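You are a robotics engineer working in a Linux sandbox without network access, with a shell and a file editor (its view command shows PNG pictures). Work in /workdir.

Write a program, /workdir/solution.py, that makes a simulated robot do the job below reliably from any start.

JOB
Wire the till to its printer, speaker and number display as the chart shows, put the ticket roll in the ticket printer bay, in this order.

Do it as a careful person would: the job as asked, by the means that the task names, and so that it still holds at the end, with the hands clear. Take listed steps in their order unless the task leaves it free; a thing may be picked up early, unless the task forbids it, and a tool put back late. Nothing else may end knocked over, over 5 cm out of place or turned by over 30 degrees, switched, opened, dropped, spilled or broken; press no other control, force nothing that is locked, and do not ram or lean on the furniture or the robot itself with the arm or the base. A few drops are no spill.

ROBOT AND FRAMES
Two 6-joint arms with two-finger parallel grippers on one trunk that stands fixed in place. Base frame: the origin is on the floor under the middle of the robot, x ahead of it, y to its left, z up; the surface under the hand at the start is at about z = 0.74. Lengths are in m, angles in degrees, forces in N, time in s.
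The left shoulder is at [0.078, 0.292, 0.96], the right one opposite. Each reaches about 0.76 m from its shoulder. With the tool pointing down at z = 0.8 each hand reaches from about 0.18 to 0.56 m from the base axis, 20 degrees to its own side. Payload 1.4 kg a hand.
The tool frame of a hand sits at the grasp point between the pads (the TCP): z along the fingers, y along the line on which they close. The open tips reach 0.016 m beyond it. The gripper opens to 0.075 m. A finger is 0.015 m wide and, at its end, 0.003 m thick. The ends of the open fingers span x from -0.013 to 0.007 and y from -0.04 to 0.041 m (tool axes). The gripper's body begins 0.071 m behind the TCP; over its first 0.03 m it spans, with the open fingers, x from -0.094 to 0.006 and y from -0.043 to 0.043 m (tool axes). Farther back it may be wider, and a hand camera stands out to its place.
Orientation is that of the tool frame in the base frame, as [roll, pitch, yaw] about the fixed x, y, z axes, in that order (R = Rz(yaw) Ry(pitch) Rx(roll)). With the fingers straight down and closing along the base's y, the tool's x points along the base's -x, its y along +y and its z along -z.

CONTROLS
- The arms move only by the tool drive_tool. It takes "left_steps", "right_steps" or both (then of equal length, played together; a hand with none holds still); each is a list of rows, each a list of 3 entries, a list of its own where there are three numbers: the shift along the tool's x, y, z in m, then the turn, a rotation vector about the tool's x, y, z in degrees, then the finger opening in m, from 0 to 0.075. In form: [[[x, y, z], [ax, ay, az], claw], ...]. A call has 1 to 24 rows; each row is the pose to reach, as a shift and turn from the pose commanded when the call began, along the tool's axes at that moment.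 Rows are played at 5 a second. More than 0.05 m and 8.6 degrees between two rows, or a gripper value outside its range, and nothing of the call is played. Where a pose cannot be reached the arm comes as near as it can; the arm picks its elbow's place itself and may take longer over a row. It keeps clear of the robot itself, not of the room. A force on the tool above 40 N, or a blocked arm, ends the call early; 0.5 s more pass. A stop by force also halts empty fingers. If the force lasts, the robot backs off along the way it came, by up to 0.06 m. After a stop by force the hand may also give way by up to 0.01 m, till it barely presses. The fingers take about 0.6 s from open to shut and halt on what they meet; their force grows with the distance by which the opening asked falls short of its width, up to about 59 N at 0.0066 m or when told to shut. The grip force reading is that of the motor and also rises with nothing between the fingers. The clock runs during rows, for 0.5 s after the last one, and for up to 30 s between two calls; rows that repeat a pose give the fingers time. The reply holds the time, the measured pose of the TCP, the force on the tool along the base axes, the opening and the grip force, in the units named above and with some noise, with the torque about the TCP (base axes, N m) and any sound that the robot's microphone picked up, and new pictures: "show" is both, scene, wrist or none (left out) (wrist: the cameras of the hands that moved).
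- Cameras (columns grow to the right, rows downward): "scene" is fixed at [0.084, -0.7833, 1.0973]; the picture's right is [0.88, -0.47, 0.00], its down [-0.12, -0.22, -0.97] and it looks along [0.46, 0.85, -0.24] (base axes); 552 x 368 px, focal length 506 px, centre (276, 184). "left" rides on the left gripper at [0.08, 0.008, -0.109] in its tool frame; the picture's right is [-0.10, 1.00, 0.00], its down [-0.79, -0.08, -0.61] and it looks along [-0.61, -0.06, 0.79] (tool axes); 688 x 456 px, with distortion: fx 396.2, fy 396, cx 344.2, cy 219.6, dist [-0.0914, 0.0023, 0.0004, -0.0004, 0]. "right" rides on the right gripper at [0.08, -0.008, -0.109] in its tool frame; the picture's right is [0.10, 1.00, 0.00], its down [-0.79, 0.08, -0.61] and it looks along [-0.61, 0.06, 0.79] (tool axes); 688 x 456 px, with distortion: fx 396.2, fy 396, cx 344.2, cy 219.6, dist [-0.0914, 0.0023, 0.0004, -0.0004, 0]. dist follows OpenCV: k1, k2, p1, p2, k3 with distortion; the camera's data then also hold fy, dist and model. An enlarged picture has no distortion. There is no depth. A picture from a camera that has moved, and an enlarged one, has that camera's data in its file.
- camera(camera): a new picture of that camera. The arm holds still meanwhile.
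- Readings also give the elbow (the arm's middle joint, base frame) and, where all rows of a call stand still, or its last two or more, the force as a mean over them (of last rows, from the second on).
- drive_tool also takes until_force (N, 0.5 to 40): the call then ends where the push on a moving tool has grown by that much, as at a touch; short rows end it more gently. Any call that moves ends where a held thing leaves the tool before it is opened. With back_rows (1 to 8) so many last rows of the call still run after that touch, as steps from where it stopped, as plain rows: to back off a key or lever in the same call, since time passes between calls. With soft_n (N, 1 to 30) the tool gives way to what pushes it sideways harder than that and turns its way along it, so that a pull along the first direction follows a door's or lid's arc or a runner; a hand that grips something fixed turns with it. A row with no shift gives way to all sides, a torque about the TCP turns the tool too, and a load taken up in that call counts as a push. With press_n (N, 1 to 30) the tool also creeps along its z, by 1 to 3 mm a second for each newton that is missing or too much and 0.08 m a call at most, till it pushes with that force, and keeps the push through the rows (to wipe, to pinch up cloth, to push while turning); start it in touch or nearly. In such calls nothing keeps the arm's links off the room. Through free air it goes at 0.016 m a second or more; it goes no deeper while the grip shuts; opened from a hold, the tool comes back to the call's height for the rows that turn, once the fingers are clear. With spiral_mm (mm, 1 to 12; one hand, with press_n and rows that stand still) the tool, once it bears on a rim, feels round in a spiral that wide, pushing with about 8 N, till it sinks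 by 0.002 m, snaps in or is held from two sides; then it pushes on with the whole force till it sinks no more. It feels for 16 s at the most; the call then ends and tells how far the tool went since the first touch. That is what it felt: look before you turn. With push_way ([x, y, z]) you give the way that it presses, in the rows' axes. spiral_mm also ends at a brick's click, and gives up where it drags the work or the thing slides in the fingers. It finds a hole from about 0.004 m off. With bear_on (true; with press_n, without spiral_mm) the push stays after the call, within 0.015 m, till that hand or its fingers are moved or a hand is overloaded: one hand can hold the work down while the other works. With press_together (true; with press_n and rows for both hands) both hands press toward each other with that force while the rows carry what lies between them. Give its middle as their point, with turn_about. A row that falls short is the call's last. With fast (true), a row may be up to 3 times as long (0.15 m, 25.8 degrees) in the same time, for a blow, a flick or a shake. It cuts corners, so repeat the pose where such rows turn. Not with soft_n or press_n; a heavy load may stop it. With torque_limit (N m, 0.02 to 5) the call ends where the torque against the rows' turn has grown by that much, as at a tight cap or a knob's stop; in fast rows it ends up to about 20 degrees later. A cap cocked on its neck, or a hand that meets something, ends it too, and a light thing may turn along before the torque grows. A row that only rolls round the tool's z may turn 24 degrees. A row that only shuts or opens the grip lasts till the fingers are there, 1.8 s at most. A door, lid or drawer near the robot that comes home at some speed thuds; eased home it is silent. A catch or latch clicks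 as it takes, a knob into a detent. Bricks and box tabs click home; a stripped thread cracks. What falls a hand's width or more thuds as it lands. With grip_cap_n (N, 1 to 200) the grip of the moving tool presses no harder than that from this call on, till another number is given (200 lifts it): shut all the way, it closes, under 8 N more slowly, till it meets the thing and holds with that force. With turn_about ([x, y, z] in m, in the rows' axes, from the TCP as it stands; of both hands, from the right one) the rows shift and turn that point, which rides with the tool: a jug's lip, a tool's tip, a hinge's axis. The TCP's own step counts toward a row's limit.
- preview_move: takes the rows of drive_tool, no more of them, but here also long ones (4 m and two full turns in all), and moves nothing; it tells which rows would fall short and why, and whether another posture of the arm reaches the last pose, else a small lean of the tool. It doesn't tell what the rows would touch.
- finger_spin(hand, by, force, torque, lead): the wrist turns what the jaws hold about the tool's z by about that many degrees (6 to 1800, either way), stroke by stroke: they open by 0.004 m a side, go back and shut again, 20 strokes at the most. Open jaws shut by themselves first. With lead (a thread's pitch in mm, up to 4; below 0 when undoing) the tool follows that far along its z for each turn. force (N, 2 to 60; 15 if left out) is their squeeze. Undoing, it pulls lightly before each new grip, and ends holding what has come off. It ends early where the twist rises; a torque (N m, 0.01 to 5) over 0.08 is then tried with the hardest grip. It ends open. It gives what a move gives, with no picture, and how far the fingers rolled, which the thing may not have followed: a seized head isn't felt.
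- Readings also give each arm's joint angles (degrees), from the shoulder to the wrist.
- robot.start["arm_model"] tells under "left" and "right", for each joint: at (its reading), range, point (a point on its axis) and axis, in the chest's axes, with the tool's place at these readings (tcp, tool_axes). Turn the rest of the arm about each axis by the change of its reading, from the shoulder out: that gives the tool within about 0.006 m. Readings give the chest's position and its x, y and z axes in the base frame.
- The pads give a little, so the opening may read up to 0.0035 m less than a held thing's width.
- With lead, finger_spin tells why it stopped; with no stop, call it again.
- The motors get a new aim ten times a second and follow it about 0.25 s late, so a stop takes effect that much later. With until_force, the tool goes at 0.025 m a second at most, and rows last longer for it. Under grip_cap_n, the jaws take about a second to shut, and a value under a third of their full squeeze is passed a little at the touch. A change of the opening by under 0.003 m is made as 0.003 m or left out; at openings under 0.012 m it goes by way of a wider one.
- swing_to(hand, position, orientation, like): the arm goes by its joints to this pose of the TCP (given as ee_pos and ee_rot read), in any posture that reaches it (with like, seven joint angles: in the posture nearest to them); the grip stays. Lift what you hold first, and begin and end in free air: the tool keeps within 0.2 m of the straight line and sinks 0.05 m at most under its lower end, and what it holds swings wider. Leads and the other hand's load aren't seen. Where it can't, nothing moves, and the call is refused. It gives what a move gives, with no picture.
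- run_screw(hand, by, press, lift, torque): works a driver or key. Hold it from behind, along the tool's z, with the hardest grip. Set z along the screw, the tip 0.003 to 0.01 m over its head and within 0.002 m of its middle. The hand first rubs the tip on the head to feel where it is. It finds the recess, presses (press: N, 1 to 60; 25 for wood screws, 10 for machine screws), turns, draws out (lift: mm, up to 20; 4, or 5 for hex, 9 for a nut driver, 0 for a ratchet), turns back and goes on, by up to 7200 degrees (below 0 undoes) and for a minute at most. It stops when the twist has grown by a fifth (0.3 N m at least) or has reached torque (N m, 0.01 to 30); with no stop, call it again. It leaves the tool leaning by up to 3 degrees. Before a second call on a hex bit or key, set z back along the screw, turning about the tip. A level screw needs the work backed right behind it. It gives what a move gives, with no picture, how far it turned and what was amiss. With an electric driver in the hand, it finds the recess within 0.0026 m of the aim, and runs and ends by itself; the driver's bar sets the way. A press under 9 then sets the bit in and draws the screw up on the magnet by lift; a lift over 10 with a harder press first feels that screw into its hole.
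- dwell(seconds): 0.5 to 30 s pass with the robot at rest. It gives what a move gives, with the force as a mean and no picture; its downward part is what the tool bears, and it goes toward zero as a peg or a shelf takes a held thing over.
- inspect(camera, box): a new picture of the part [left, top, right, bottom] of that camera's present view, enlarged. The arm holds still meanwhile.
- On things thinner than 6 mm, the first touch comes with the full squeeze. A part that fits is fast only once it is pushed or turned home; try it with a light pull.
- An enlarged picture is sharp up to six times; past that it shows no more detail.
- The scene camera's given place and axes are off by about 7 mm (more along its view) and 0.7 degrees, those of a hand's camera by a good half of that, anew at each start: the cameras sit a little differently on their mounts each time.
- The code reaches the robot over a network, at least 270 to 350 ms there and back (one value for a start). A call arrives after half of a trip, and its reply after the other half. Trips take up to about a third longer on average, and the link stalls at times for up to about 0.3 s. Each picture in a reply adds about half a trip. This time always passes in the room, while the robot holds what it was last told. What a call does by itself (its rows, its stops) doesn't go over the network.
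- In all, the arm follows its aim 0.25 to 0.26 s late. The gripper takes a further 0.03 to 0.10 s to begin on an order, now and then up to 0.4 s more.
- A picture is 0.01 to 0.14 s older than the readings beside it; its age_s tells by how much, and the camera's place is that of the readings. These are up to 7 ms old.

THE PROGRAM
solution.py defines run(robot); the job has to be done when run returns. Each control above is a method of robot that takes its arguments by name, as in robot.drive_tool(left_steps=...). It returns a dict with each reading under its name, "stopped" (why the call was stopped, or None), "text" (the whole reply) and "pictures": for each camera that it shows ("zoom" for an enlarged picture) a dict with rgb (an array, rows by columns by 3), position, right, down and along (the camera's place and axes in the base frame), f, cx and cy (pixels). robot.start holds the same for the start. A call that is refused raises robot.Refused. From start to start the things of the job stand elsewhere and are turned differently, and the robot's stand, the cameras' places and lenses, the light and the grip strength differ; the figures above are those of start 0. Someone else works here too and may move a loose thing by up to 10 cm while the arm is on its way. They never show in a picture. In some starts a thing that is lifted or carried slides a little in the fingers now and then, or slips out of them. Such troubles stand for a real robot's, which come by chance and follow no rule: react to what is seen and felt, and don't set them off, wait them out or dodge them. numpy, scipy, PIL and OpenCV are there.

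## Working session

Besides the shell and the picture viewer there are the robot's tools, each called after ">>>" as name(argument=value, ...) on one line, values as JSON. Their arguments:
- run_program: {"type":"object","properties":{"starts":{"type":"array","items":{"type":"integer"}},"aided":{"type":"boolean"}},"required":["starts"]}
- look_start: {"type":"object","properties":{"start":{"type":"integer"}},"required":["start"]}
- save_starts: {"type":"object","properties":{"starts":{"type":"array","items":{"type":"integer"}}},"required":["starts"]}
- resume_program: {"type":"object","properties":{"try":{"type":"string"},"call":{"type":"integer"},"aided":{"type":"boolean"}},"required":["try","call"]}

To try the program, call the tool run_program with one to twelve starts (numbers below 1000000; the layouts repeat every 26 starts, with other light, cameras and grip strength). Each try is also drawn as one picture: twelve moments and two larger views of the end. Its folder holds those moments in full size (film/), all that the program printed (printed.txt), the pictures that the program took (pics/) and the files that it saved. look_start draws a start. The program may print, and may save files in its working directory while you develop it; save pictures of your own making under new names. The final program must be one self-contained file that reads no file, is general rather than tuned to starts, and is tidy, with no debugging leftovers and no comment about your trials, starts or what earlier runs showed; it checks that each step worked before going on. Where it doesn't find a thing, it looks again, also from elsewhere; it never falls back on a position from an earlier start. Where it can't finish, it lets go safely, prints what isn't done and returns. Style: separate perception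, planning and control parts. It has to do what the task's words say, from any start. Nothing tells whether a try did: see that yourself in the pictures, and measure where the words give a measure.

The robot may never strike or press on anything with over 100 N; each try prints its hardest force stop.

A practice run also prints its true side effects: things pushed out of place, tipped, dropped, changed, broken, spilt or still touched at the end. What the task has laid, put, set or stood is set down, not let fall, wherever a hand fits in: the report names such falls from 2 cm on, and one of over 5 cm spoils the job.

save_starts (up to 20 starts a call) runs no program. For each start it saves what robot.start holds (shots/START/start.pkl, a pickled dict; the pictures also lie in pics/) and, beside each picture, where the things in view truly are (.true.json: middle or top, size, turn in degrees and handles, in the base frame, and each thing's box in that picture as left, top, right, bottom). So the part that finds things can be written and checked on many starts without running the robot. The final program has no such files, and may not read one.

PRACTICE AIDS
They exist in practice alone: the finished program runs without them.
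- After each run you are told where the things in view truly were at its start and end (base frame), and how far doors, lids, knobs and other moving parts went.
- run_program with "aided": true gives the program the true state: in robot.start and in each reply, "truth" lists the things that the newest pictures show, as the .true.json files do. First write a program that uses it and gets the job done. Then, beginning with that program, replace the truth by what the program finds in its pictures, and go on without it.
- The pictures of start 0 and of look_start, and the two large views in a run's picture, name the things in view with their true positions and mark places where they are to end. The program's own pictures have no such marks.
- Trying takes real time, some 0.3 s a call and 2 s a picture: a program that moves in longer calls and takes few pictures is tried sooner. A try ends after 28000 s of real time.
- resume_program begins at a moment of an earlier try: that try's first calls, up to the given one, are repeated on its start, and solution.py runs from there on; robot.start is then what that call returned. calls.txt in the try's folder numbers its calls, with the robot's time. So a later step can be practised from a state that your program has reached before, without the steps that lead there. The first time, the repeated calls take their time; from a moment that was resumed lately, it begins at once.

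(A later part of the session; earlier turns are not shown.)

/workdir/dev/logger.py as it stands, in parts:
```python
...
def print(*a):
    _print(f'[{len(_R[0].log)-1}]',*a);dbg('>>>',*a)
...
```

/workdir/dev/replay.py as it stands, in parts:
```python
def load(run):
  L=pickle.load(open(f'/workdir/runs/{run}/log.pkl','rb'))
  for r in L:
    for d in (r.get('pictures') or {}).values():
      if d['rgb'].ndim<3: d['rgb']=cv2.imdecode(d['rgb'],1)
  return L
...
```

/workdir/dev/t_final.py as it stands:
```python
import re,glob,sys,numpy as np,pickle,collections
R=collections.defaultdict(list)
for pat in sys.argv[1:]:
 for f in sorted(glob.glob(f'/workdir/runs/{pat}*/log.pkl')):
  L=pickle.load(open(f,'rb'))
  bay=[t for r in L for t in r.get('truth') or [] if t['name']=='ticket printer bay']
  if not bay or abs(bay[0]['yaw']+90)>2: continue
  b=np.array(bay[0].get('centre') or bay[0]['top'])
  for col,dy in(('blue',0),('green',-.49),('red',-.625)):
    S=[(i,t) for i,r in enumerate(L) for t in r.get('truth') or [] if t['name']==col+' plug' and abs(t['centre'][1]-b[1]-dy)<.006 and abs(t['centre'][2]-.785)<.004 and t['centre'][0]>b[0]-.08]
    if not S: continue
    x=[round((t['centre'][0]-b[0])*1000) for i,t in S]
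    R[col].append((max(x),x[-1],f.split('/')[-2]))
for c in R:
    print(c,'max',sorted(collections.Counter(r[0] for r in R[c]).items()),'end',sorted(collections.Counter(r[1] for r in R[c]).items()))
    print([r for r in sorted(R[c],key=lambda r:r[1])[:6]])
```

>>> run_program(starts=[101,105,107,97,99,103,106,108,62,65,13,20], aided=true)

```text
start 101: the program ran to its end; ended at 579 s after 377 calls; force stops 0; side effects: none; picture: runs/036_start101/film.png
truly, at the start (base frame, m): blue lead middle [0.364, 0.031, 0.743]; blue plug middle [0.401, -0.091, 0.746], turned -121.0 degrees; blue plug middle [0.49, 0.054, 0.746], turned -122.0 degrees; green lead middle [0.323, -0.259, 0.743]; green plug middle [0.414, -0.207, 0.746], turned -102.0 degrees; green plug middle [0.386, -0.334, 0.746], turned -102.0 degrees; red lead middle [0.284, -0.4, 0.742]; red plug middle [0.341, -0.193, 0.746], turned -69.0 degrees; red plug middle [0.467, -0.514, 0.746], turned -69.0 degrees; ticket roll middle [0.362, 0.329, 0.773], turned -65.0 degrees; ticket printer bay top [0.584, 0.11, 0.82], turned -90.0 degrees; roll holder middle [0.362, 0.328, 0.745], turned -65.0 degrees
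truly, at the end (base frame, m): blue lead middle [0.437, 0.022, 0.767]; blue plug middle [0.535, -0.065, 0.785], turned -93.0 degrees; blue plug middle [0.523, 0.11, 0.785], turned -90.0 degrees; green lead middle [0.447, -0.32, 0.777]; green plug middle [0.525, -0.254, 0.785], turned -93.0 degrees; green plug middle [0.524, -0.38, 0.785], turned -90.0 degrees; red lead middle [0.399, -0.344, 0.757]; red plug middle [0.528, -0.174, 0.785], turned -93.0 degrees; red plug middle [0.522, -0.515, 0.785], turned -90.0 degrees; ticket roll middle [0.585, 0.111, 0.849], turned -90.0 degrees; ticket printer bay top [0.584, 0.11, 0.82], turned -90.0 degrees; roll holder middle [0.361, 0.329, 0.745], turned -65.0 degrees
[62] Plugged the blue lead into the printer.
[105] Plugged the blue lead into the till.
[169] Plugged the green lead into the speaker.
[209] Plugged the green lead into the till.
[264] Plugged the red lead into the display.
[307] Plugged the red lead into the till.
[377] The job is done.
[377] real time 952 cpu 49

start 105: the program ran to its end; ended at 581 s after 396 calls; force stops 0; side effects: none; picture: runs/036_start105/film.png
truly, at the start (base frame, m): blue lead middle [0.395, 0.258, 0.743]; blue plug middle [0.465, 0.151, 0.746], turned -105.0 degrees; green lead middle [0.353, -0.106, 0.743]; green plug middle [0.425, -0.034, 0.746], turned -85.0 degrees; green plug middle [0.437, -0.163, 0.746], turned -85.0 degrees; red lead middle [0.213, -0.141, 0.72]; red plug middle [0.344, 0.022, 0.746], turned -94.0 degrees; red plug middle [0.322, -0.321, 0.747], turned -93.0 degrees; ticket roll middle [0.495, 0.435, 0.773], turned 15.0 degrees; roll holder middle [0.495, 0.435, 0.745], turned 15.0 degrees
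truly, at the end (base frame, m): blue lead middle [0.42, 0.122, 0.769]; blue plug middle [0.499, 0.032, 0.785], turned -85.0 degrees; blue plug middle [0.523, 0.21, 0.785], turned -90.0 degrees; green lead middle [0.442, -0.222, 0.777]; green plug middle [0.516, -0.157, 0.785], turned -85.0 degrees; green plug middle [0.524, -0.28, 0.785], turned -90.0 degrees; red lead middle [0.386, -0.254, 0.757]; red plug middle [0.506, -0.078, 0.785], turned -85.0 degrees; red plug middle [0.522, -0.415, 0.785], turned -90.0 degrees; ticket roll middle [0.587, 0.21, 0.849], turned 90.0 degrees; ticket printer bay top [0.584, 0.21, 0.82], turned -90.0 degrees
[49] Plugged the blue lead into the till.
[94] Plugged the blue lead into the printer.
[145] Plugged the green lead into the speaker.
[190] Plugged the green lead into the till.
[263] Plugged the red lead into the display.
[307] Plugged the red lead into the till.
[332] Trying again, as the left arm did not get there: stopped in row 5 (left hand): the held thing left the tool; the commanded pose is now the measured one.
[396] The job is done.
[396] real time 968 cpu 48

start 107: the program ran to its end; ended at 556 s after 359 calls; force stops 0; side effects: none; picture: runs/036_start107/film.png
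truly, at the start (base frame, m): blue lead middle [0.308, -0.029, 0.743]; blue plug middle [0.394, -0.124, 0.746], turned -96.0 degrees; blue plug middle [0.412, 0.045, 0.746], turned -96.0 degrees; green lead middle [0.314, -0.271, 0.743]; green plug middle [0.351, -0.176, 0.746], turned -61.0 degrees; green plug middle [0.412, -0.293, 0.746], turned -62.0 degrees; red lead middle [0.265, -0.351, 0.742]; red plug middle [0.423, -0.205, 0.746], turned -97.0 degrees; red plug middle [0.36, -0.543, 0.746], turned -100.0 degrees; ticket roll middle [0.332, 0.216, 0.773], turned -68.0 degrees; ticket printer bay top [0.534, 0.06, 0.82], turned -90.0 degrees; roll holder middle [0.331, 0.216, 0.745], turned -68.0 degrees; cream till middle [0.647, -0.198, 0.808], turned -92.0 degrees
truly, at the end (base frame, m): blue lead middle [0.382, -0.021, 0.766]; blue plug middle [0.478, -0.102, 0.785], turned -92.0 degrees; blue plug middle [0.474, 0.06, 0.785], turned -90.0 degrees; green lead middle [0.397, -0.36, 0.778]; green plug middle [0.472, -0.292, 0.785], turned -92.0 degrees; green plug middle [0.474, -0.43, 0.785], turned -90.0 degrees; red lead middle [0.349, -0.385, 0.757]; red plug middle [0.472, -0.212, 0.785], turned -92.0 degrees; red plug middle [0.472, -0.565, 0.785], turned -90.0 degrees; ticket roll middle [0.534, 0.06, 0.849], turned -90.0 degrees; ticket printer bay top [0.534, 0.06, 0.82], turned -90.0 degrees; roll holder middle [0.331, 0.217, 0.745], turned -68.0 degrees; cream till middle [0.647, -0.198, 0.808], turned -92.0 degrees
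[60] Plugged the blue lead into the printer.
[104] Plugged the blue lead into the till.
[158] Plugged the green lead into the speaker.
[199] Plugged the green lead into the till.
[250] Plugged the red lead into the till.
[291] Plugged the red lead into the display.
[359] The job is done.
[359] real time 897 cpu 46

start 97: the program ran to its end; ended at 504 s after 338 calls; force stops 0; side effects: ticket rest was pushed out of place; picture: runs/036_start97/film.png
truly, at the start (base frame, m): blue lead middle [0.36, 0.221, 0.743]; blue plug middle [0.397, 0.099, 0.746], turned -122.0 degrees; blue plug middle [0.486, 0.243, 0.746], turned -122.0 degrees; green lead middle [0.314, -0.049, 0.743]; green plug middle [0.396, 0.01, 0.746], turned -94.0 degrees; green plug middle [0.386, -0.12, 0.746], turned -94.0 degrees; red lead middle [0.256, -0.131, 0.74]; red plug middle [0.378, 0.046, 0.746], turned -88.0 degrees; red plug middle [0.391, -0.299, 0.746], turned -88.0 degrees; ticket roll middle [0.38, 0.4, 0.773], turned 80.0 degrees; ticket printer bay top [0.584, 0.31, 0.82], turned -90.0 degrees; roll holder middle [0.381, 0.4, 0.745], turned 80.0 degrees
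truly, at the end (base frame, m): blue lead middle [0.425, 0.22, 0.768]; blue plug middle [0.51, 0.13, 0.785], turned -87.0 degrees; blue plug middle [0.523, 0.31, 0.785], turned -90.0 degrees; green lead middle [0.444, -0.122, 0.776]; green plug middle [0.524, -0.18, 0.785], turned -90.0 degrees; red lead middle [0.389, -0.153, 0.757]; red plug middle [0.514, 0.02, 0.785], turned -87.0 degrees; red plug middle [0.522, -0.315, 0.785], turned -90.0 degrees; ticket roll middle [0.584, 0.31, 0.849], turned 90.0 degrees; ticket printer bay top [0.584, 0.31, 0.82], turned -90.0 degrees; roll holder middle [0.316, 0.397, 0.745], turned 80.0 degrees
[44] Plugged the blue lead into the printer.
[89] Plugged the blue lead into the till.
[143] Plugged the green lead into the speaker.
[185] Plugged the green lead into the till.
[235] Plugged the red lead into the display.
[274] Plugged the red lead into the till.
[338] The job is done.
[338] real time 895 cpu 46

start 99: the program ran to its end; ended at 468 s after 340 calls; force stops 0; side effects: none; picture: runs/036_start99/film.png
truly, at the start (base frame, m): blue lead middle [0.279, 0.023, 0.743]; blue plug middle [0.395, -0.032, 0.746], turned -74.0 degrees; blue plug middle [0.348, 0.131, 0.746], turned -74.0 degrees; green lead middle [0.291, -0.22, 0.743]; green plug middle [0.362, -0.146, 0.746], turned -81.0 degrees; green plug middle [0.372, -0.268, 0.746], turned -75.0 degrees; red lead middle [0.285, -0.239, 0.742]; red plug middle [0.433, -0.08, 0.746], turned -87.0 degrees; red plug middle [0.4, -0.422, 0.746], turned -98.0 degrees; ticket roll middle [0.501, 0.326, 0.773], turned 2.0 degrees; ticket printer bay top [0.534, 0.16, 0.82], turned -90.0 degrees; roll holder middle [0.501, 0.325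, 0.745], turned 2.0 degrees; cream till middle [0.651, -0.106, 0.808], turned -93.0 degrees
truly, at the end (base frame, m): blue lead middle [0.385, 0.076, 0.767]; blue plug middle [0.483, -0.008, 0.785], turned -93.0 degrees; blue plug middle [0.473, 0.16, 0.785], turned -90.0 degrees; green lead middle [0.398, -0.262, 0.777]; green plug middle [0.475, -0.198, 0.785], turned -92.0 degrees; green plug middle [0.474, -0.33, 0.785], turned -90.0 degrees; red lead middle [0.349, -0.29, 0.757]; red plug middle [0.476, -0.118, 0.785], turned -92.0 degrees; red plug middle [0.472, -0.465, 0.785], turned -90.0 degrees; ticket roll middle [0.534, 0.16, 0.849], turned -90.0 degrees; ticket printer bay top [0.534, 0.16, 0.82], turned -90.0 degrees; roll holder middle [0.5, 0.325, 0.745], turned 2.0 degrees
[49] Plugged the blue lead into the printer.
[92] Plugged the blue lead into the till.
[142] Plugged the green lead into the speaker.
[185] Plugged the green lead into the till.
[234] Plugged the red lead into the display.
[276] Plugged the red lead into the till.
[340] The job is done.
[340] real time 823 cpu 43

start 103: the program ran to its end; ended at 628 s after 422 calls; force stops 0; side effects: none; picture: runs/036_start103/film.png
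truly, at the start (base frame, m): blue lead middle [0.295, 0.197, 0.743]; blue plug middle [0.413, 0.131, 0.746], turned -74.0 degrees; blue plug middle [0.365, 0.294, 0.746], turned -74.0 degrees; green lead middle [0.217, 0.062, 0.744]; green plug middle [0.297, 0.124, 0.746], turned -92.0 degrees; green plug middle [0.293, -0.006, 0.746], turned -92.0 degrees; red lead middle [0.25, -0.148, 0.742]; red plug middle [0.336, 0.049, 0.746], turned -77.0 degrees; red plug middle [0.415, -0.287, 0.746], turned -77.0 degrees; ticket roll middle [0.475, 0.546, 0.773], turned 58.0 degrees; roll holder middle [0.475, 0.546, 0.745], turned 58.0 degrees; cream till middle [0.641, 0.091, 0.808], turned -96.0 degrees
truly, at the end (base frame, m): blue lead middle [0.383, 0.293, 0.766]; blue plug middle [0.478, 0.199, 0.785], turned -96.0 degrees; blue plug middle [0.473, 0.36, 0.785], turned -90.0 degrees; green lead middle [0.392, -0.06, 0.777]; green plug middle [0.459, 0.009, 0.785], turned -96.0 degrees; green plug middle [0.474, -0.13, 0.785], turned -90.0 degrees; red lead middle [0.346, -0.084, 0.756]; red plug middle [0.465, 0.089, 0.785], turned -95.0 degrees; red plug middle [0.472, -0.265, 0.785], turned -90.0 degrees; ticket roll middle [0.535, 0.36, 0.849], turned 90.0 degrees; ticket printer bay top [0.534, 0.36, 0.82], turned -90.0 degrees; roll holder middle [0.475, 0.545, 0.745], turned 58.0 degrees
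[46] Plugged the blue lead into the printer.
[88] Plugged the blue lead into the till.
[165] Plugged the green lead into the speaker.
[251] Plugged the green lead into the till.
[304] Plugged the red lead into the till.
[347] Plugged the red lead into the display.
[422] The job is done.
[422] real time 1001 cpu 53

start 106: the program ran to its end; ended at 509 s after 355 calls; force stops 0; side effects: none; picture: runs/036_start106/film.png
truly, at the start (base frame, m): blue lead middle [0.3, 0.289, 0.743]; blue plug middle [0.378, 0.188, 0.746], turned -100.0 degrees; blue plug middle [0.409, 0.355, 0.746], turned -101.0 degrees; green lead middle [0.334, -0.162, 0.743]; green plug middle [0.372, -0.068, 0.746], turned -62.0 degrees; green plug middle [0.433, -0.183, 0.746], turned -62.0 degrees; red lead middle [0.28, -0.154, 0.742]; red plug middle [0.399, 0.025, 0.746], turned -87.0 degrees; red plug middle [0.417, -0.32, 0.746], turned -87.0 degrees; ticket roll middle [0.448, 0.442, 0.773], turned 132.0 degrees; ticket printer bay top [0.534, 0.31, 0.82], turned -90.0 degrees; roll holder middle [0.449, 0.442, 0.745], turned 132.0 degrees; cream till middle [0.642, 0.038, 0.808], turned -96.0 degrees
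truly, at the end (base frame, m): blue lead middle [0.383, 0.23, 0.766]; blue plug middle [0.48, 0.146, 0.785], turned -96.0 degrees; blue plug middle [0.474, 0.31, 0.785], turned -90.0 degrees; green lead middle [0.392, -0.111, 0.778]; green plug middle [0.46, -0.043, 0.785], turned -96.0 degrees; green plug middle [0.474, -0.18, 0.785], turned -90.0 degrees; red lead middle [0.347, -0.134, 0.757]; red plug middle [0.467, 0.037, 0.785], turned -96.0 degrees; red plug middle [0.472, -0.315, 0.785], turned -90.0 degrees; ticket roll middle [0.536, 0.308, 0.849], turned 90.0 degrees; ticket printer bay top [0.534, 0.31, 0.82], turned -90.0 degrees; roll holder middle [0.449, 0.443, 0.745], turned 132.0 degrees
[46] Plugged the blue lead into the till.
[88] Plugged the blue lead into the printer.
[141] Plugged the green lead into the speaker.
[185] Plugged the green lead into the till.
[238] Plugged the red lead into the till.
[280] Plugged the red lead into the display.
[355] The job is done.
[355] real time 911 cpu 46

start 108: the program ran to its end; ended at 500 s after 351 calls; force stops 0; side effects: none; picture: runs/036_start108/film.png
truly, at the start (base frame, m): blue lead middle [0.331, 0.229, 0.743]; blue plug middle [0.417, 0.134, 0.746], turned -96.0 degrees; blue plug middle [0.436, 0.303, 0.746], turned -96.0 degrees; green lead middle [0.338, -0.155, 0.743]; green plug middle [0.399, -0.074, 0.746], turned -77.0 degrees; green plug middle [0.428, -0.201, 0.746], turned -77.0 degrees; red lead middle [0.294, -0.169, 0.742]; red plug middle [0.43, -0.002, 0.746], turned -93.0 degrees; red plug middle [0.415, -0.347, 0.746], turned -93.0 degrees; ticket roll middle [0.441, 0.448, 0.773], turned -103.0 degrees; ticket printer bay top [0.534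, 0.26, 0.82], turned -90.0 degrees; roll holder middle [0.441, 0.448, 0.745], turned -103.0 degrees
truly, at the end (base frame, m): blue lead middle [0.397, 0.17, 0.767]; blue plug middle [0.504, 0.085, 0.785], turned -94.0 degrees; blue plug middle [0.473, 0.26, 0.785], turned -90.0 degrees; green lead middle [0.405, -0.163, 0.777]; green plug middle [0.49, -0.105, 0.785], turned -94.0 degrees; green plug middle [0.474, -0.23, 0.785], turned -90.0 degrees; red lead middle [0.357, -0.19, 0.757]; red plug middle [0.494, -0.025, 0.785], turned -95.0 degrees; red plug middle [0.472, -0.365, 0.785], turned -90.0 degrees; ticket roll middle [0.534, 0.26, 0.849], turned -90.0 degrees; ticket printer bay top [0.534, 0.26, 0.82], turned -90.0 degrees; roll holder middle [0.441, 0.448, 0.745], turned -103.0 degrees
[47] Plugged the blue lead into the till.
[90] Plugged the blue lead into the printer.
[145] Plugged the green lead into the speaker.
[187] Plugged the green lead into the till.
[240] Plugged the red lead into the display.
[282] Plugged the red lead into the till.
[351] The job is done.
[351] real time 838 cpu 46

start 62: the program ran to its end; ended at 622 s after 415 calls; force stops 0; side effects: none; picture: runs/036_start62/film.png
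truly, at the start (base frame, m): blue lead middle [0.311, 0.118, 0.743]; blue plug middle [0.377, 0.008, 0.746], turned -107.0 degrees; blue plug middle [0.427, 0.171, 0.746], turned -107.0 degrees; green lead middle [0.221, -0.184, 0.744]; green plug middle [0.244, -0.082, 0.746], turned -50.0 degrees; green plug middle [0.318, -0.189, 0.746], turned -50.0 degrees; red lead middle [0.244, -0.246, 0.742]; red plug middle [0.393, -0.092, 0.746], turned -98.0 degrees; red plug middle [0.347, -0.434, 0.746], turned -98.0 degrees; ticket roll middle [0.31, 0.407, 0.773], turned 13.0 degrees; ticket printer bay top [0.534, 0.16, 0.82], turned -90.0 degrees; roll holder middle [0.31, 0.406, 0.745], turned 13.0 degrees; cream till middle [0.64, -0.076, 0.808], turned -84.0 degrees
truly, at the end (base frame, m): blue lead middle [0.374, 0.077, 0.767]; blue plug middle [0.46, -0.004, 0.785], turned -84.0 degrees; blue plug middle [0.474, 0.16, 0.785], turned -90.0 degrees; green lead middle [0.399, -0.263, 0.777]; green plug middle [0.479, -0.193, 0.785], turned -84.0 degrees; green plug middle [0.474, -0.33, 0.785], turned -90.0 degrees; red lead middle [0.345, -0.295, 0.757]; red plug middle [0.469, -0.113, 0.785], turned -84.0 degrees; red plug middle [0.472, -0.465, 0.785], turned -90.0 degrees; ticket roll middle [0.533, 0.16, 0.849], turned -90.0 degrees; ticket printer bay top [0.534, 0.16, 0.82], turned -90.0 degrees; roll holder middle [0.31, 0.406, 0.745], turned 13.0 degrees
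[55] Plugged the blue lead into the printer.
[101] Plugged the blue lead into the till.
[162] Plugged the green lead into the speaker.
[194] Trying again, as the green plug has slid in the fingers.
[252] Plugged the green lead into the till.
[304] Plugged the red lead into the display.
[343] Plugged the red lead into the till.
[415] The job is done.
[415] real time 1040 cpu 51

start 65: the program ran to its end; ended at 565 s after 384 calls; force stops 0; side effects: none; picture: runs/036_start65/film.png
truly, at the start (base frame, m): blue lead middle [0.299, 0.053, 0.743]; blue plug middle [0.366, -0.056, 0.746], turned -107.0 degrees; blue plug middle [0.415, 0.107, 0.746], turned -107.0 degrees; green lead middle [0.332, -0.249, 0.743]; green plug middle [0.416, -0.192, 0.746], turned -96.0 degrees; green plug middle [0.403, -0.321, 0.746], turned -96.0 degrees; red lead middle [0.292, -0.321, 0.742]; red plug middle [0.412, -0.143, 0.746], turned -87.0 degrees; red plug middle [0.43, -0.487, 0.746], turned -87.0 degrees; ticket roll middle [0.276, 0.21, 0.773], turned -27.0 degrees; ticket printer bay top [0.534, 0.16, 0.82], turned -90.0 degrees; roll holder middle [0.276, 0.209, 0.745], turned -27.0 degrees; cream till middle [0.628, -0.097, 0.808], turned -87.0 degrees
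truly, at the end (base frame, m): blue lead middle [0.371, 0.074, 0.767]; blue plug middle [0.451, -0.016, 0.785], turned -87.0 degrees; blue plug middle [0.474, 0.16, 0.785], turned -90.0 degrees; green lead middle [0.39, -0.271, 0.777]; green plug middle [0.462, -0.206, 0.785], turned -87.0 degrees; green plug middle [0.474, -0.33, 0.785], turned -90.0 degrees; red lead middle [0.336, -0.299, 0.757]; red plug middle [0.455, -0.126, 0.785], turned -87.0 degrees; red plug middle [0.472, -0.465, 0.785], turned -90.0 degrees; ticket roll middle [0.534, 0.16, 0.849], turned -90.0 degrees; ticket printer bay top [0.534, 0.16, 0.82], turned -90.0 degrees; roll holder middle [0.275, 0.21, 0.745], turned -27.0 degrees
[84] Plugged the blue lead into the printer.
[128] Plugged the blue lead into the till.
[180] Plugged the green lead into the till.
[222] Plugged the green lead into the speaker.
[273] Plugged the red lead into the till.
[316] Plugged the red lead into the display.
[384] The job is done.
[384] real time 906 cpu 48

start 13: the program ran to its end; ended at 549 s after 383 calls; force stops 0; side effects: none; picture: runs/036_start13/film.png
truly, at the start (base frame, m): blue lead middle [0.299, 0.053, 0.743]; blue plug middle [0.366, -0.056, 0.746], turned -107.0 degrees; blue plug middle [0.415, 0.107, 0.746], turned -107.0 degrees; green lead middle [0.332, -0.249, 0.743]; green plug middle [0.416, -0.192, 0.746], turned -96.0 degrees; green plug middle [0.403, -0.321, 0.746], turned -96.0 degrees; red lead middle [0.292, -0.321, 0.742]; red plug middle [0.412, -0.143, 0.746], turned -87.0 degrees; red plug middle [0.43, -0.487, 0.746], turned -87.0 degrees; ticket roll middle [0.276, 0.21, 0.773], turned -27.0 degrees; ticket printer bay top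 [0.534, 0.16, 0.82], turned -90.0 degrees; roll holder middle [0.276, 0.209, 0.745], turned -27.0 degrees; cream till middle [0.628, -0.097, 0.808], turned -87.0 degrees
truly, at the end (base frame, m): blue lead middle [0.371, 0.074, 0.767]; blue plug middle [0.451, -0.016, 0.785], turned -87.0 degrees; blue plug middle [0.474, 0.16, 0.785], turned -90.0 degrees; green lead middle [0.39, -0.271, 0.777]; green plug middle [0.462, -0.206, 0.785], turned -87.0 degrees; green plug middle [0.474, -0.33, 0.785], turned -90.0 degrees; red lead middle [0.335, -0.299, 0.757]; red plug middle [0.455, -0.126, 0.785], turned -87.0 degrees; red plug middle [0.472, -0.465, 0.785], turned -90.0 degrees; ticket roll middle [0.534, 0.16, 0.849], turned -90.0 degrees; ticket printer bay top [0.534, 0.16, 0.82], turned -90.0 degrees; roll holder middle [0.276, 0.209, 0.745], turned -27.0 degrees
[80] Plugged the blue lead into the printer.
[126] Plugged the blue lead into the till.
[180] Plugged the green lead into the till.
[222] Plugged the green lead into the speaker.
[271] Plugged the red lead into the till.
[313] Plugged the red lead into the display.
[383] The job is done.
[383] real time 916 cpu 48

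start 20: the program ran to its end; ended at 637 s after 430 calls; force stops 0; side effects: none; picture: runs/036_start20/film.png
truly, at the start (base frame, m): blue lead middle [0.277, 0.095, 0.743]; blue plug middle [0.402, 0.038, 0.746], turned -68.0 degrees; blue plug middle [0.339, 0.196, 0.746], turned -68.0 degrees; green lead middle [0.243, -0.035, 0.744]; green plug middle [0.327, 0.021, 0.746], turned -96.0 degrees; green plug middle [0.313, -0.108, 0.746], turned -96.0 degrees; red lead middle [0.293, -0.226, 0.742]; red plug middle [0.41, -0.045, 0.746], turned -86.0 degrees; red plug middle [0.433, -0.39, 0.746], turned -86.0 degrees; ticket roll middle [0.534, 0.416, 0.773], turned 134.0 degrees; ticket printer bay top [0.534, 0.26, 0.82], turned -90.0 degrees; roll holder middle [0.534, 0.416, 0.745], turned 134.0 degrees
truly, at the end (base frame, m): blue lead middle [0.403, 0.188, 0.766]; blue plug middle [0.518, 0.097, 0.785], turned -98.0 degrees; blue plug middle [0.474, 0.26, 0.785], turned -90.0 degrees; green lead middle [0.408, -0.154, 0.777]; green plug middle [0.474, -0.23, 0.785], turned -90.0 degrees; red lead middle [0.365, -0.178, 0.757]; red plug middle [0.5, -0.011, 0.785], turned -98.0 degrees; red plug middle [0.472, -0.365, 0.785], turned -90.0 degrees; ticket roll middle [0.536, 0.261, 0.849], turned 90.0 degrees; ticket printer bay top [0.534, 0.26, 0.82], turned -90.0 degrees; roll holder middle [0.533, 0.417, 0.745], turned 134.0 degrees
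[46] Plugged the blue lead into the printer.
[90] Plugged the blue lead into the till.
[166] Plugged the green lead into the speaker.
[255] Plugged the green lead into the till.
[314] Plugged the red lead into the till.
[359] Plugged the red lead into the display.
[430] The job is done.
[430] real time 1073 cpu 58
```

```bash
cd /workdir && python dev/t_final.py 036; python - <<'EOF'
import pickle
for run in ('036_start97','035_start97'):
  L=pickle.load(open(f'/workdir/runs/{run}/log.pkl','rb'))
  last=None
  print(run)
  for i,r in enumerate(L):
    T=[(t['name'],t['centre'],t['yaw']) for t in r.get('truth') or [] if 'roll' in t['name']]
    if T and T!=last: print(i,r.get('time_s'),T,r.get('left_ee_pos')); last=T
EOF
grep -n -i "roll" runs/036_start97/debug.txt | cut -c1-220
```

```text
blue max [(-61, 1), (-60, 11)] end [(-61, 6), (-60, 6)]
[(-60, -61, '036_start101'), (-60, -61, '036_start103'), (-60, -61, '036_start105'), (-60, -61, '036_start108'), (-60, -61, '036_start97'), (-61, -61, '036_start99')]
green max [(-60, 12)] end [(-60, 12)]
[(-60, -60, '036_start101'), (-60, -60, '036_start103'), (-60, -60, '036_start105'), (-60, -60, '036_start106'), (-60, -60, '036_start107'), (-60, -60, '036_start108')]
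red max [(-62, 12)] end [(-62, 12)]
[(-62, -62, '036_start101'), (-62, -62, '036_start103'), (-62, -62, '036_start105'), (-62, -62, '036_start106'), (-62, -62, '036_start107'), (-62, -62, '036_start108')]
036_start97
0 0.0 [('ticket roll', [0.38, 0.4, 0.773], 80.0), ('roll holder', [0.381, 0.4, 0.745], 80.0)] [0.284, 0.1761, 1.0043]
295 430.9 [('ticket roll', [0.38, 0.4, 0.773], 80.0), ('roll holder', [0.38, 0.399, 0.745], 80.0)] [0.3734, 0.4054, 0.797]
296 432.6 [('ticket roll', [0.379, 0.399, 0.773], 80.0), ('roll holder', [0.379, 0.4, 0.745], 80.0)] [0.3734, 0.4053, 0.8207]
298 438.5 [('ticket roll', [0.586, 0.4, 0.865], 89.0), ('roll holder', [0.316, 0.397, 0.745], 80.0)] [0.5788, 0.4011, 0.9144]
300 442.7 [('ticket roll', [0.584, 0.398, 0.883], 90.0), ('roll holder', [0.316, 0.397, 0.745], 80.0)] [0.5776, 0.4016, 0.9328]
301 445.3 [('ticket roll', [0.582, 0.309, 0.882], 90.0), ('roll holder', [0.316, 0.397, 0.745], 80.0)] [0.5765, 0.3092, 0.932]
303 448.1 [('ticket roll', [0.586, 0.31, 0.884], 90.0), ('roll holder', [0.316, 0.397, 0.745], 80.0)] [0.5797, 0.3089, 0.9343]
305 451.7 [('ticket roll', [0.586, 0.31, 0.86], 90.0), ('roll holder', [0.316, 0.397, 0.745], 80.0)] [0.5789, 0.3097, 0.9094]
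306 453.3 [('ticket roll', [0.586, 0.31, 0.849], 90.0), ('roll holder', [0.316, 0.397, 0.745], 80.0)] [0.5802, 0.3084, 0.898]
307 455.0 [('ticket roll', [0.584, 0.31, 0.849], 90.0), ('roll holder', [0.316, 0.397, 0.745], 80.0)] [0.5807, 0.309, 0.896]
035_start97
0 0.0 [('ticket roll', [0.38, 0.4, 0.773], 80.0), ('roll holder', [0.381, 0.4, 0.745], 80.0)] [0.284, 0.1761, 1.0043]
293 426.0 [('ticket roll', [0.378, 0.4, 0.796], 80.0), ('roll holder', [0.381, 0.4, 0.745], 80.0)] [0.3719, 0.4058, 0.8196]
294 None [('ticket roll', [0.379, 0.4, 0.796], 80.0), ('roll holder', [0.381, 0.4, 0.745], 80.0)] None
295 431.9 [('ticket roll', [0.584, 0.399, 0.88], 90.0), ('roll holder', [0.381, 0.4, 0.745], 80.0)] [0.5783, 0.3999, 0.9106]
296 433.0 [('ticket roll', [0.584, 0.399, 0.879], 90.0), ('roll holder', [0.381, 0.4, 0.745], 80.0)] [0.5783, 0.4004, 0.91]
297 434.6 [('ticket roll', [0.585, 0.399, 0.884], 90.0), ('roll holder', [0.381, 0.4, 0.745], 80.0)] [0.5791, 0.4009, 0.9146]
298 437.0 [('ticket roll', [0.583, 0.308, 0.882], 90.0), ('roll holder', [0.381, 0.4, 0.745], 80.0)] [0.5773, 0.3091, 0.9133]
300 439.9 [('ticket roll', [0.587, 0.309, 0.885], 90.0), ('roll holder', [0.381, 0.4, 0.745], 80.0)] [0.5808, 0.31, 0.9161]
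302 443.5 [('ticket roll', [0.585, 0.31, 0.86], 90.0), ('roll holder', [0.381, 0.4, 0.745], 80.0)] [0.5792, 0.3106, 0.8907]
303 445.2 [('ticket roll', [0.585, 0.31, 0.849], 90.0), ('roll holder', [0.381, 0.4, 0.745], 80.0)] [0.5797, 0.3108, 0.8794]
304 446.9 [('ticket roll', [0.584, 0.31, 0.849], 90.0), ('roll holder', [0.381, 0.4, 0.745], 80.0)] [0.5805, 0.3107, 0.8792]
4:[3]   roll_on_table ('(391,412,772.7,h174)', 'lean 0', array([-183.8,  106.7,  -76.3])) [67. 68. 67. 24.] [([0.38, 0.4, 0.773], 80.0, 2)]
207:[286]   roll_on_table ('(366,403,773.1,h170)', 'lean 0', array([-208.4,   91.4,  -75.9])) [72. 60. 72.] [([0.38, 0.4, 0.773], 80.0, 2)]
208:[287] ROLL PICK (366,403,773.1,h170) lean 0 side tilt 20
210:[290]   roll near (368,402,774.1,h170) [-1.6 -0.   1.1  0.1  0.   0. ] [100. 100.] [([0.38, 0.4, 0.773], 80.0, 2)]
212:[292]   roll near (369,402,773.5,h169) [-1.   0.6 -0.7  0.3 -0.  -0.2] [100. 100.] [([0.38, 0.4, 0.773], 80.0, 2)]
214:[294]   roll near (369,402,773.6,h170) [ 0.3 -0.1  0.2  0.1  0.   0.2] [92.5 92.5] [([0.38, 0.4, 0.773], 80.0, 2)]
217:[299]   held roll [ 8.2 -0.  21.4] 26 0.94 (575,400,865.7,h179) [([0.586, 0.4, 0.865], 89.0, 3)]
220:[302]   held roll [ 0.1  0.  -0.2] 2 0.96 (571,310,883.2,h179) [([0.582, 0.309, 0.882], 90.0, 2)]
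221:[302]   roll at [-3.6 -0.3 34.2] held [ 9.9 -0.  42.3] w 0.0429 f [4.7, -0.7, 0.6] tilt 24
224:[304]   held roll [ 0.4  0.  -0. ] 2 0.96 (575,310,886.0,h179) [([0.586, 0.31, 0.884], 90.0, 3)]
225:[304]   roll at [-0.1 -0.3 37. ] held [10.3  0.  42.2] w 0.0429 f [-2.1, 0.2, -1.5] tilt 25
226:[305]   roll at [-1.3  0.4 11.5] held [10.3  0.  42.2] w 0.0429 f [2.1, -0.1, -1.1] tilt 25
227:[306]   roll at [-0.2 -0.8 -0.2] held [10.3  0.  42.2] w 0.0429 f [5.9, 0.2, 5.2] tilt 25
229:[311]   roll_on_table None [] [([0.584, 0.31, 0.849], 90.0, 8)]
230:[311]   roll_on_printer ('(570,310,852.8,h-1)', 'lean 0', array([-5.1, -0.4,  3.8])) [99. 99. 99. 99. 99. 99. 52. 48. 55. 50.  0. 38.] [([0.584, 0.31, 0.849], 90.0, 8)]
244:[336]   roll_on_table None [] [([0.584, 0.31, 0.849], 90.0, 8)]
245:[336]   roll_on_printer ('(570,311,852.2,h-1)', 'lean 0', array([-5.4,  1.2,  3.2])) [99. 99. 99. 99. 99. 99. 51. 41. 55. 52.  0. 57.] [([0.584, 0.31, 0.849], 90.0, 8)]
```

View /workdir/runs/036_start97/film.png

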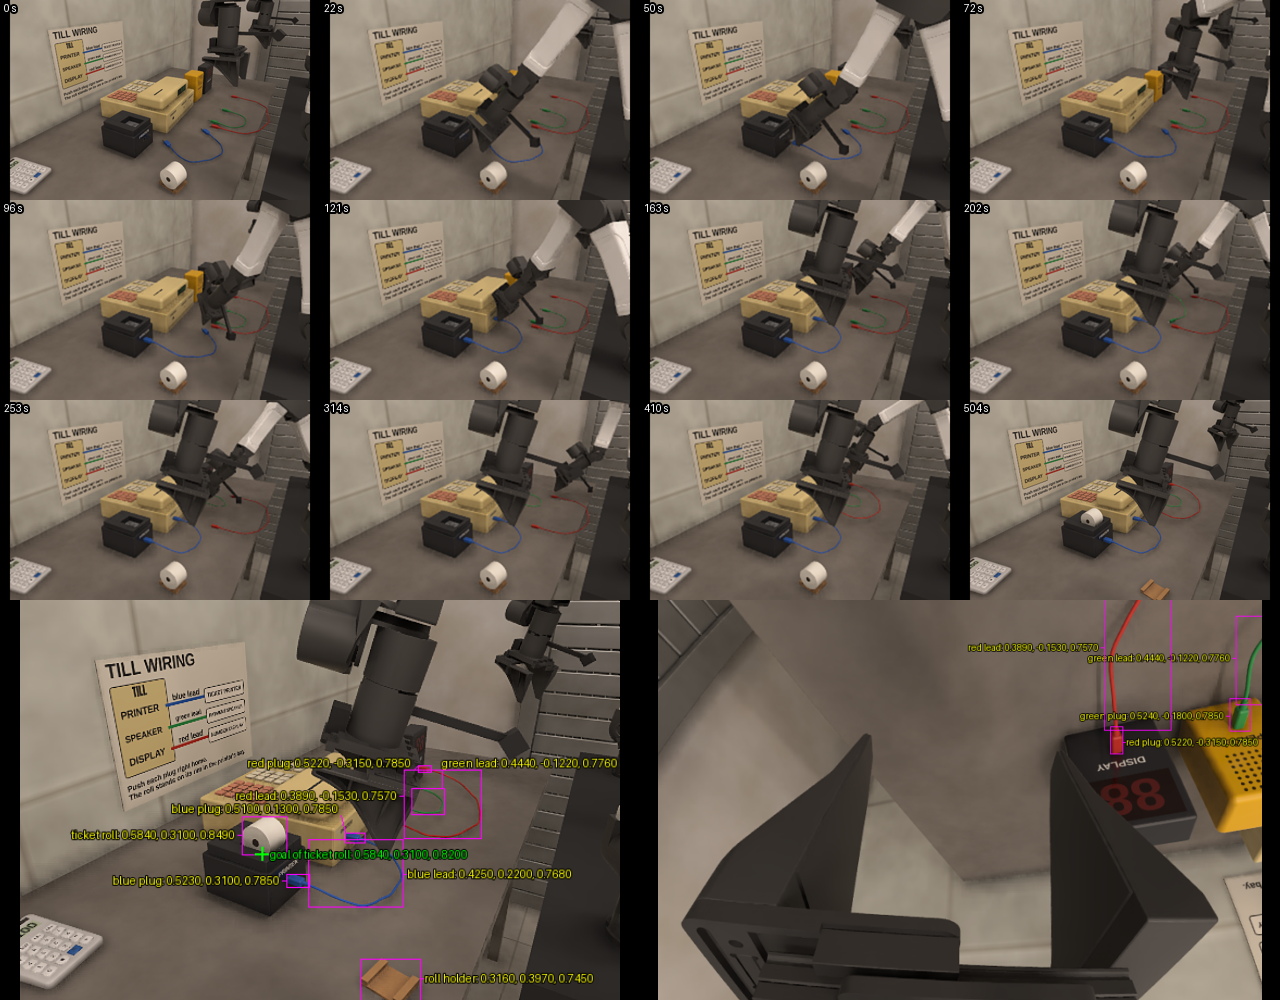

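```bash
cd /workdir && sed -n 205,222p runs/036_start97/debug.txt | cut -c1-200; python - <<'EOF'
import pickle,numpy as np
np.set_printoptions(suppress=True,linewidth=200,precision=3)
for run,a,b in (('036_start97',290,300),('035_start97',288,296)):
  L=pickle.load(open(f'/workdir/runs/{run}/log.pkl','rb'))
  for i in range(a,b):
    r=L[i];n,kw=r['call']
    print(i,r.get('time_s'),n,{k:(v if 'steps' not in k else (len(v),v[0],v[-1])) for k,v in kw.items()},'\n     ',r.get('left_ee_pos'),r.get('left_ee_rot'),r.get('left_width'),r.get('left_grip_force'),r.get('left_force'),r.get('stopped'),[l for l in r['text'].split('\n') if 'heard' in l])
EOF
cat src/86_loading.py
```

```text
[281]   SEATED red 0.99 [ 1.9  0.4 -1.3] out -0.4
[286]   pic l {} 0.2s
[286]   roll_on_table ('(366,403,773.1,h170)', 'lean 0', array([-208.4,   91.4,  -75.9])) [72. 60. 72.] [([0.38, 0.4, 0.773], 80.0, 2)]
[287] ROLL PICK (366,403,773.1,h170) lean 0 side tilt 20
[290]   pic l {'printer': 6} 0.2s
[290]   roll near (368,402,774.1,h170) [-1.6 -0.   1.1  0.1  0.   0. ] [100. 100.] [([0.38, 0.4, 0.773], 80.0, 2)]
[292]   pic l {'printer': 7} 0.2s
[292]   roll near (369,402,773.5,h169) [-1.   0.6 -0.7  0.3 -0.  -0.2] [100. 100.] [([0.38, 0.4, 0.773], 80.0, 2)]
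[294]   pic l {'printer': 7} 0.2s
[294]   roll near (369,402,773.6,h170) [ 0.3 -0.1  0.2  0.1  0.   0.2] [92.5 92.5] [([0.38, 0.4, 0.773], 80.0, 2)]
[299]   pic l {} 0.0s
[299]   bay True [-0.8  0.1 -0.8  0.   0.1 -0. ]
[299]   held roll [ 8.2 -0.  21.4] 26 0.94 (575,400,865.7,h179) [([0.586, 0.4, 0.865], 89.0, 3)]
[302]   pic l {} 0.0s
[302]   bay True [ 1.1  0.5 -0.4  0.   0.  -0.2]
[302]   held roll [ 0.1  0.  -0.2] 2 0.96 (571,310,883.2,h179) [([0.582, 0.309, 0.882], 90.0, 2)]
[302]   roll at [-3.6 -0.3 34.2] held [ 9.9 -0.  42.3] w 0.0429 f [4.7, -0.7, 0.6] tilt 24
[304]   pic l {} 0.0s
290 422.2 drive_tool {'left_steps': (1, [[0.0, 0.0, 0.0], [0.0, 0.0, 0.0], 0.075], [[0.0, 0.0, 0.0], [0.0, 0.0, 0.0], 0.075]), 'show': 'wrist'} 
      [0.3544, 0.4091, 0.8449] [179.0, 22.5, 172.8] 0.0751 0.0 [3.1, 0.2, -0.5] None []
291 424.2 drive_tool {'left_steps': (3, [[0.0004507033420815265, 0.00024119711650616438, 0.014802936495813657], [-0.12927994970726225, 0.21467381087630727, -0.08722802829717441], 0.075], [[0.0008520459661711666, 0.0006514962792838475, 0.03024779906199926], [-0.1251838781069124, 0.18086557218287685, -0.14084601551716788], 0.075])} 
      [0.3659, 0.4098, 0.817] [179.0, 22.7, 172.6] 0.0751 0.1 [-1.7, -0.1, 0.6] None []
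292 425.4 drive_tool {'left_steps': (1, [[0.0, 0.0, 0.0], [0.0, 0.0, 0.0], 0.075], [[0.0, 0.0, 0.0], [0.0, 0.0, 0.0], 0.075]), 'show': 'wrist'} 
      [0.366, 0.4098, 0.817] [179.0, 22.7, 172.6] 0.0751 0.0 [-1.9, -0.2, 0.6] None []
293 427.4 drive_tool {'left_steps': (3, [[0.00016934681098956794, -0.0012944514108042537, 0.01016267753209199], [0.00763606364385627, 0.1458786759385338, 0.22262692614102492], 0.075], [[0.0005201675348370793, -0.0029797981572254884, 0.021004933778905555], [0.04610850855673864, 0.23568221944674858, 0.3176620988313358], 0.075])} 
      [0.3735, 0.405, 0.797] [179.1, 22.6, 172.4] 0.0751 0.1 [-1.4, 0.1, 1.5] None []
294 428.5 drive_tool {'left_steps': (1, [[0.0, 0.0, 0.0], [0.0, 0.0, 0.0], 0.075], [[0.0, 0.0, 0.0], [0.0, 0.0, 0.0], 0.075]), 'show': 'wrist'} 
      [0.3735, 0.405, 0.797] [179.1, 22.6, 172.4] 0.0751 0.1 [-1.4, 0.9, 0.4] None []
295 430.9 drive_tool {'left_steps': (3, [[0.0, 0.0, 0.0], [0.0, 0.0, 0.0], 0.0], [[0.0, 0.0, 0.0], [0.0, 0.0, 0.0], 0.0])} 
      [0.3734, 0.4054, 0.797] [179.1, 22.7, 172.5] 0.0435 58.2 [0.1, 0.0, 0.3] None []
296 432.6 drive_tool {'left_steps': (4, [[-0.0033790587891265877, 0.00012132787028207304, -0.008133900009516082], [0.014470855486700518, -0.06287150425189536, 0.014809504138907864], 0.0], [[-0.009747724239669187, 0.00035863170934924415, -0.023483759860540188], [0.014674335477644594, -0.06304402701726489, 0.014721402785614103], 0.0])} 
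      [0.3734, 0.4053, 0.8207] [179.2, 22.5, 172.5] 0.0429 56.1 [-0.2, 0.6, -1.5] None []
297 None preview_move {'left_steps': (14, [[0.03244558954373877, -0.005674281374793644, -0.01251563350325291], [0.012208605034434473, 0.22272641311210586, 0.060151409524899245], 0.0], [[-0.22175751438895208, -0.06887930641986623, 0.032694875097530995], [-2.774585083010468, -5.8680549667484385, -9.966296318259444], 0.0])} 
      None None None None None None []
298 438.5 drive_tool {'left_steps': (22, [[0.016224274565880492, -0.0028484823088831823, -0.006228494322080169], [0.008291807266814132, 0.110208900487576, 0.029553481164708843], 0.0], [[-0.22443442446308803, 0.02331403905629481, -0.004388680751802654], [-3.3917164952819303, -5.738150205425044, -9.722646314766402], 0.0])} 
      [0.5788, 0.4011, 0.9144] [-179.7, 28.1, -177.3] 0.0429 56.4 [-5.6, -0.6, -2.3] None []
299 439.6 drive_tool {'left_steps': (1, [[0.0, 0.0, 0.0], [0.0, 0.0, 0.0], 0.0], [[0.0, 0.0, 0.0], [0.0, 0.0, 0.0], 0.0]), 'show': 'wrist'} 
      [0.5788, 0.4011, 0.9144] [-179.7, 28.1, -177.3] 0.0429 56.0 [-5.0, -0.7, -2.2] None []
288 417.9 drive_tool {'left_steps': (3, [[0.0009307243390519471, -0.00012215235725732132, 0.014811168508653494], [-0.1384252876164478, 0.20121198490357597, -0.17183669927912004], 0.075], [[0.001788248812979898, 0.00020311238416909072, 0.030129274935185246], [-0.2758596091743995, 0.29532462574006396, -0.3004709034502246], 0.075])} 
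      [0.3658, 0.4083, 0.8169] [179.2, 22.9, 172.7] 0.0751 0.0 [-0.9, 0.0, 1.3] None []
289 418.9 drive_tool {'left_steps': (1, [[0.0, 0.0, 0.0], [0.0, 0.0, 0.0], 0.075], [[0.0, 0.0, 0.0], [0.0, 0.0, 0.0], 0.075]), 'show': 'wrist'} 
      [0.3658, 0.4083, 0.8169] [179.2, 22.9, 172.7] 0.0751 0.1 [-1.5, 0.5, 1.3] None []
290 421.0 drive_tool {'left_steps': (3, [[0.0003279633268804538, -0.001489176058205588, 0.010127110281753393], [0.078703521331743, 0.0706453746802688, 0.17232705809318052], 0.075], [[0.0007657486275929326, -0.0025565180143867217, 0.020859797208334974], [0.05888004689012143, 0.23103800903752328, 0.3301169247009222], 0.075])} 
      [0.373, 0.4058, 0.7962] [178.9, 22.6, 172.4] 0.0751 0.0 [1.4, 1.1, -1.2] None []
291 422.1 drive_tool {'left_steps': (1, [[0.0, 0.0, 0.0], [0.0, 0.0, 0.0], 0.075], [[0.0, 0.0, 0.0], [0.0, 0.0, 0.0], 0.075]), 'show': 'wrist'} 
      [0.3729, 0.4058, 0.7961] [178.9, 22.6, 172.5] 0.0751 0.1 [-0.2, -0.5, 0.7] None []
292 424.4 drive_tool {'left_steps': (3, [[0.0, 0.0, 0.0], [0.0, 0.0, 0.0], 0.0], [[0.0, 0.0, 0.0], [0.0, 0.0, 0.0], 0.0])} 
      [0.3728, 0.4061, 0.7962] [178.9, 22.6, 172.5] 0.0435 58.3 [0.0, 0.7, 0.8] None []
293 426.0 drive_tool {'left_steps': (4, [[-0.0029850583521254803, 0.00015380801076325668, -0.007785276292855414], [-0.04351118503358707, -0.05663462831472111, -0.05570794935684469], 0.0], [[-0.009309794889131862, 0.00042085525730034545, -0.023149220953032956], [-0.043569096048106375, -0.05658078365265499, -0.05568203471774361], 0.0])} 
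      [0.3719, 0.4058, 0.8196] [179.1, 22.3, 172.6] 0.0435 57.3 [0.6, -0.4, -3.5] None []
294 None preview_move {'left_steps': (14, [[0.033726774435208884, -0.005942258722094251, -0.012163193244594805], [0.01395981579366166, 0.3302947112626813, -0.09998294286179059], 0.0], [[-0.22151176571186892, -0.0697612964658193, 0.03256710191391876], [-2.531316872174027, -5.9947233052241335, -9.91194150036054], 0.0])} 
      None None None None None None []
295 431.9 drive_tool {'left_steps': (22, [[0.016867585968711074, -0.0029667258941735164, -0.006049821373092734], [0.008043497697952224, 0.16389509878647524, -0.05031107795934663], 0.0], [[-0.2246204105289512, 0.022474626719322544, -0.004578728486481554], [-3.151856775881268, -5.930092016045105, -9.587568077424304], 0.0])} 
      [0.5783, 0.3999, 0.9106] [-179.7, 28.2, -177.1] 0.0435 57.8 [-5.4, -0.5, -2.8] None []


# ======================================================================================
# Control: loading the roll
# ======================================================================================

class Loading:
    """One hand's work on the ticket roll."""

    def __init__(self, arm):
        self.arm, self.planner, self.bearings = arm, arm.planner, arm.bearings
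        self.held = None

    def holding(self):
        span = ROLL_WIDTH if abs(self.held[1, 1]) > 0.7 else 2 * ROLL_RADIUS
        return self.arm.opening == 0 and -5 * MM < self.arm.reading("width") - span < 2 * MM

    def see(self, picture, roll):
        spread = ROLL_SPREAD if on_its_rim(roll) else FALLEN_SPREAD
        return roll_near(picture, self.bearings, self.arm.reading("width"), [roll], spread)

    def free_grip(self, roll, grips):
        """The first of the grips that the hand has a way to, or None."""
        return next((g for g in grips if self.arm.way_to(nudged(roll @ g, BACK_OFF), then=[roll @ g])), None)

    def pick(self, roll, grip):
        """Closes in on the roll by sight, grips it and lifts it."""
        arm = self.arm
        arm.go(nudged(roll @ grip, BACK_OFF))
        for look, share in enumerate((0.4, 0.0, 0.0)):
            seen = self.see(arm.look(), roll)
            if seen is not None:
                roll = levelled(seen) if on_its_rim(roll) else frame(roll[:3, :3], seen[:3, 3])
            elif look == 0:
                raise Trouble("the roll is not before the fingers")
            if np.linalg.norm(gap(arm.pose, roll @ grip)[:3]) < 2.5 * MM:
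                break
            arm.follow([nudged(roll @ grip, share * BACK_OFF)], 0.02)
        self.held = inverse(grip)
        self.held[::2, 3] = carry(inverse(arm.pose), roll[:3, 3])[::2]
        arm.set_fingers(0.0)
        if not self.holding():
            raise Trouble("the fingers did not close on the roll")
        self.planner.bench.roll, arm.cargo = None, carry(self.held, ROLL_RIMS)
        arm.follow([shifted(arm.pose, 0.025 * UP)], 0.01)

    def release(self):
        self.arm.set_fingers(OPEN)
        self.held, self.arm.cargo = None, np.zeros((0, 3))
        if self.arm.pose[2, 3] < TABLE_Z + 0.19:
            self.arm.follow([shifted(nudged(self.arm.pose, 0.6 * BACK_OFF), 0.015 * UP)], 0.015)

    def spots_for(self, grip):
        """Poses in which the hand can stand the roll with this grip, and then take it by its sides."""
        return (spot for spot in self.planner.roll_spots()
                if self.planner.can_take_roll(spot @ grip) and self.planner.roll_grips(spot, side_grip))

    def stand_aside(self):
        """Stands the held roll on the table."""
        arm = self.arm
        for spot in self.spots_for(inverse(self.held)):
            pose = spot @ inverse(self.held)
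            if arm.way_to(shifted(pose, HOVER * UP), then=[pose]):
                arm.go(shifted(pose, HOVER * UP), 0.025)
                arm.ease_down(shifted(pose, -2 * MM * UP))
                self.release()
                self.planner.bench.roll = spot
                return
        raise Trouble("there is no place to stand the roll")

    def restand(self, roll):
        """Stands a roll whose sides the hand cannot take in a better place."""
        spins = np.arange(0, 360, 30) * DEG if abs(roll[2, 1]) > 0.9 else [0]
        for pose in (nudged(roll, (0, 0, 0, 0, spin, 0)) for spin in spins):
            grips = self.planner.roll_grips(pose, girth_grip)
            grip = self.free_grip(pose, (grip for grip in grips if next(self.spots_for(grip), None) is not None))
            if grip is not None:
                self.pick(pose, grip)
                return self.stand_aside()
        raise Trouble(f"the {self.arm.hand} hand cannot take the roll")

    def sight(self):
        """Looks at the roll in the fingers, and at what shows of the printer's labels past it."""
        arm = self.arm
        picture = arm.look()
        if not self.holding():
            raise Trouble("the roll has left the fingers")
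        self.bearings.read_bay(picture)
        middle = held_roll(picture, self.bearings, arm.reading("width"), self.held[:3, 3])
        if middle is not None:
            self.held[:3, 3] = middle
            arm.cargo = carry(self.held, ROLL_RIMS)

    def hand_at(self, tilt, place):
        """The hand's pose with the roll at this place in the frame of its seat."""
        return self.bearings.seat() @ frame(tool_axes(0, tilt), place) @ frame(None, -self.held[:3, 3])

    def place(self):
        """Where the roll is in the frame of its seat."""
        return carry(inverse(self.bearings.seat()) @ self.arm.pose, self.held[:3, 3])

    def line_up(self, tilt, side):
        """Holds the roll just over the bay, so far to the left of its middle."""
        for _ in range(3):
            self.arm.follow([self.hand_at(tilt, (0, side, OVER_BAY))], 0.015)
            self.sight()
            if np.linalg.norm(self.place()[:2] - (0, side)) < 1.5 * MM:
                return

    def bring_over(self):
        """Carries the roll to the bay from beside the printer, clear of its lead. Gives the hand's tilt there."""
        for side, tilt in itertools.product((0.09, 0.0), self.planner.loading_tilts()):
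            beside, *onward = (self.hand_at(tilt, (0, *at)) for at in ((side, OVER_BAY), (0, OVER_BAY), (0, 0)))
            corners = self.arm.way_to(beside, then=onward)
            if corners:
                self.arm.follow(corners, 0.018)
                self.sight()
                self.arm.follow([self.hand_at(tilt, (0, side, OVER_BAY))], 0.015)
                return tilt
        raise Trouble(f"the {self.arm.hand} hand cannot reach the bay")

    def lower(self, tilt):
        """Sets the roll down in the bay, trying to either side if it meets a wall."""
        arm, inside = self.arm, BAY_DEPTH - 0.012
        for side in np.array([0, 0, 3.5, -3.5, 7, -7]) * MM:
            self.line_up(tilt, side)
            arm.follow([self.hand_at(tilt, (0, side, inside))], 0.006)
            if self.place()[2] < inside + 4.5 * MM:
                arm.follow([self.hand_at(tilt, (0, side, -2 * MM))], 0.005)
                if self.place()[2] < 5 * MM:
                    self.planner.bench.roll = self.bearings.seat()
                    return self.release()
        raise Trouble("the roll does not go down into the bay")

    def load(self, roll):
        """Puts the roll in the bay, or else where it can be taken better."""
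        self.arm.set_fingers(OPEN)
        grip = self.free_grip(roll, self.planner.roll_grips(roll, side_grip))
        if grip is None:
            return self.restand(roll)
        self.pick(roll, grip)
        self.lower(self.bring_over())

    def let_go(self):
        """After trouble: stands the roll on the table if it is still held, and lifts the hand."""
        if self.held is not None and self.holding():
            self.arm.follow([shifted(self.arm.pose, UP * max(OVER_BAY - self.place()[2], 0))], 0.015)
            self.stand_aside()
        else:
            self.release()
```

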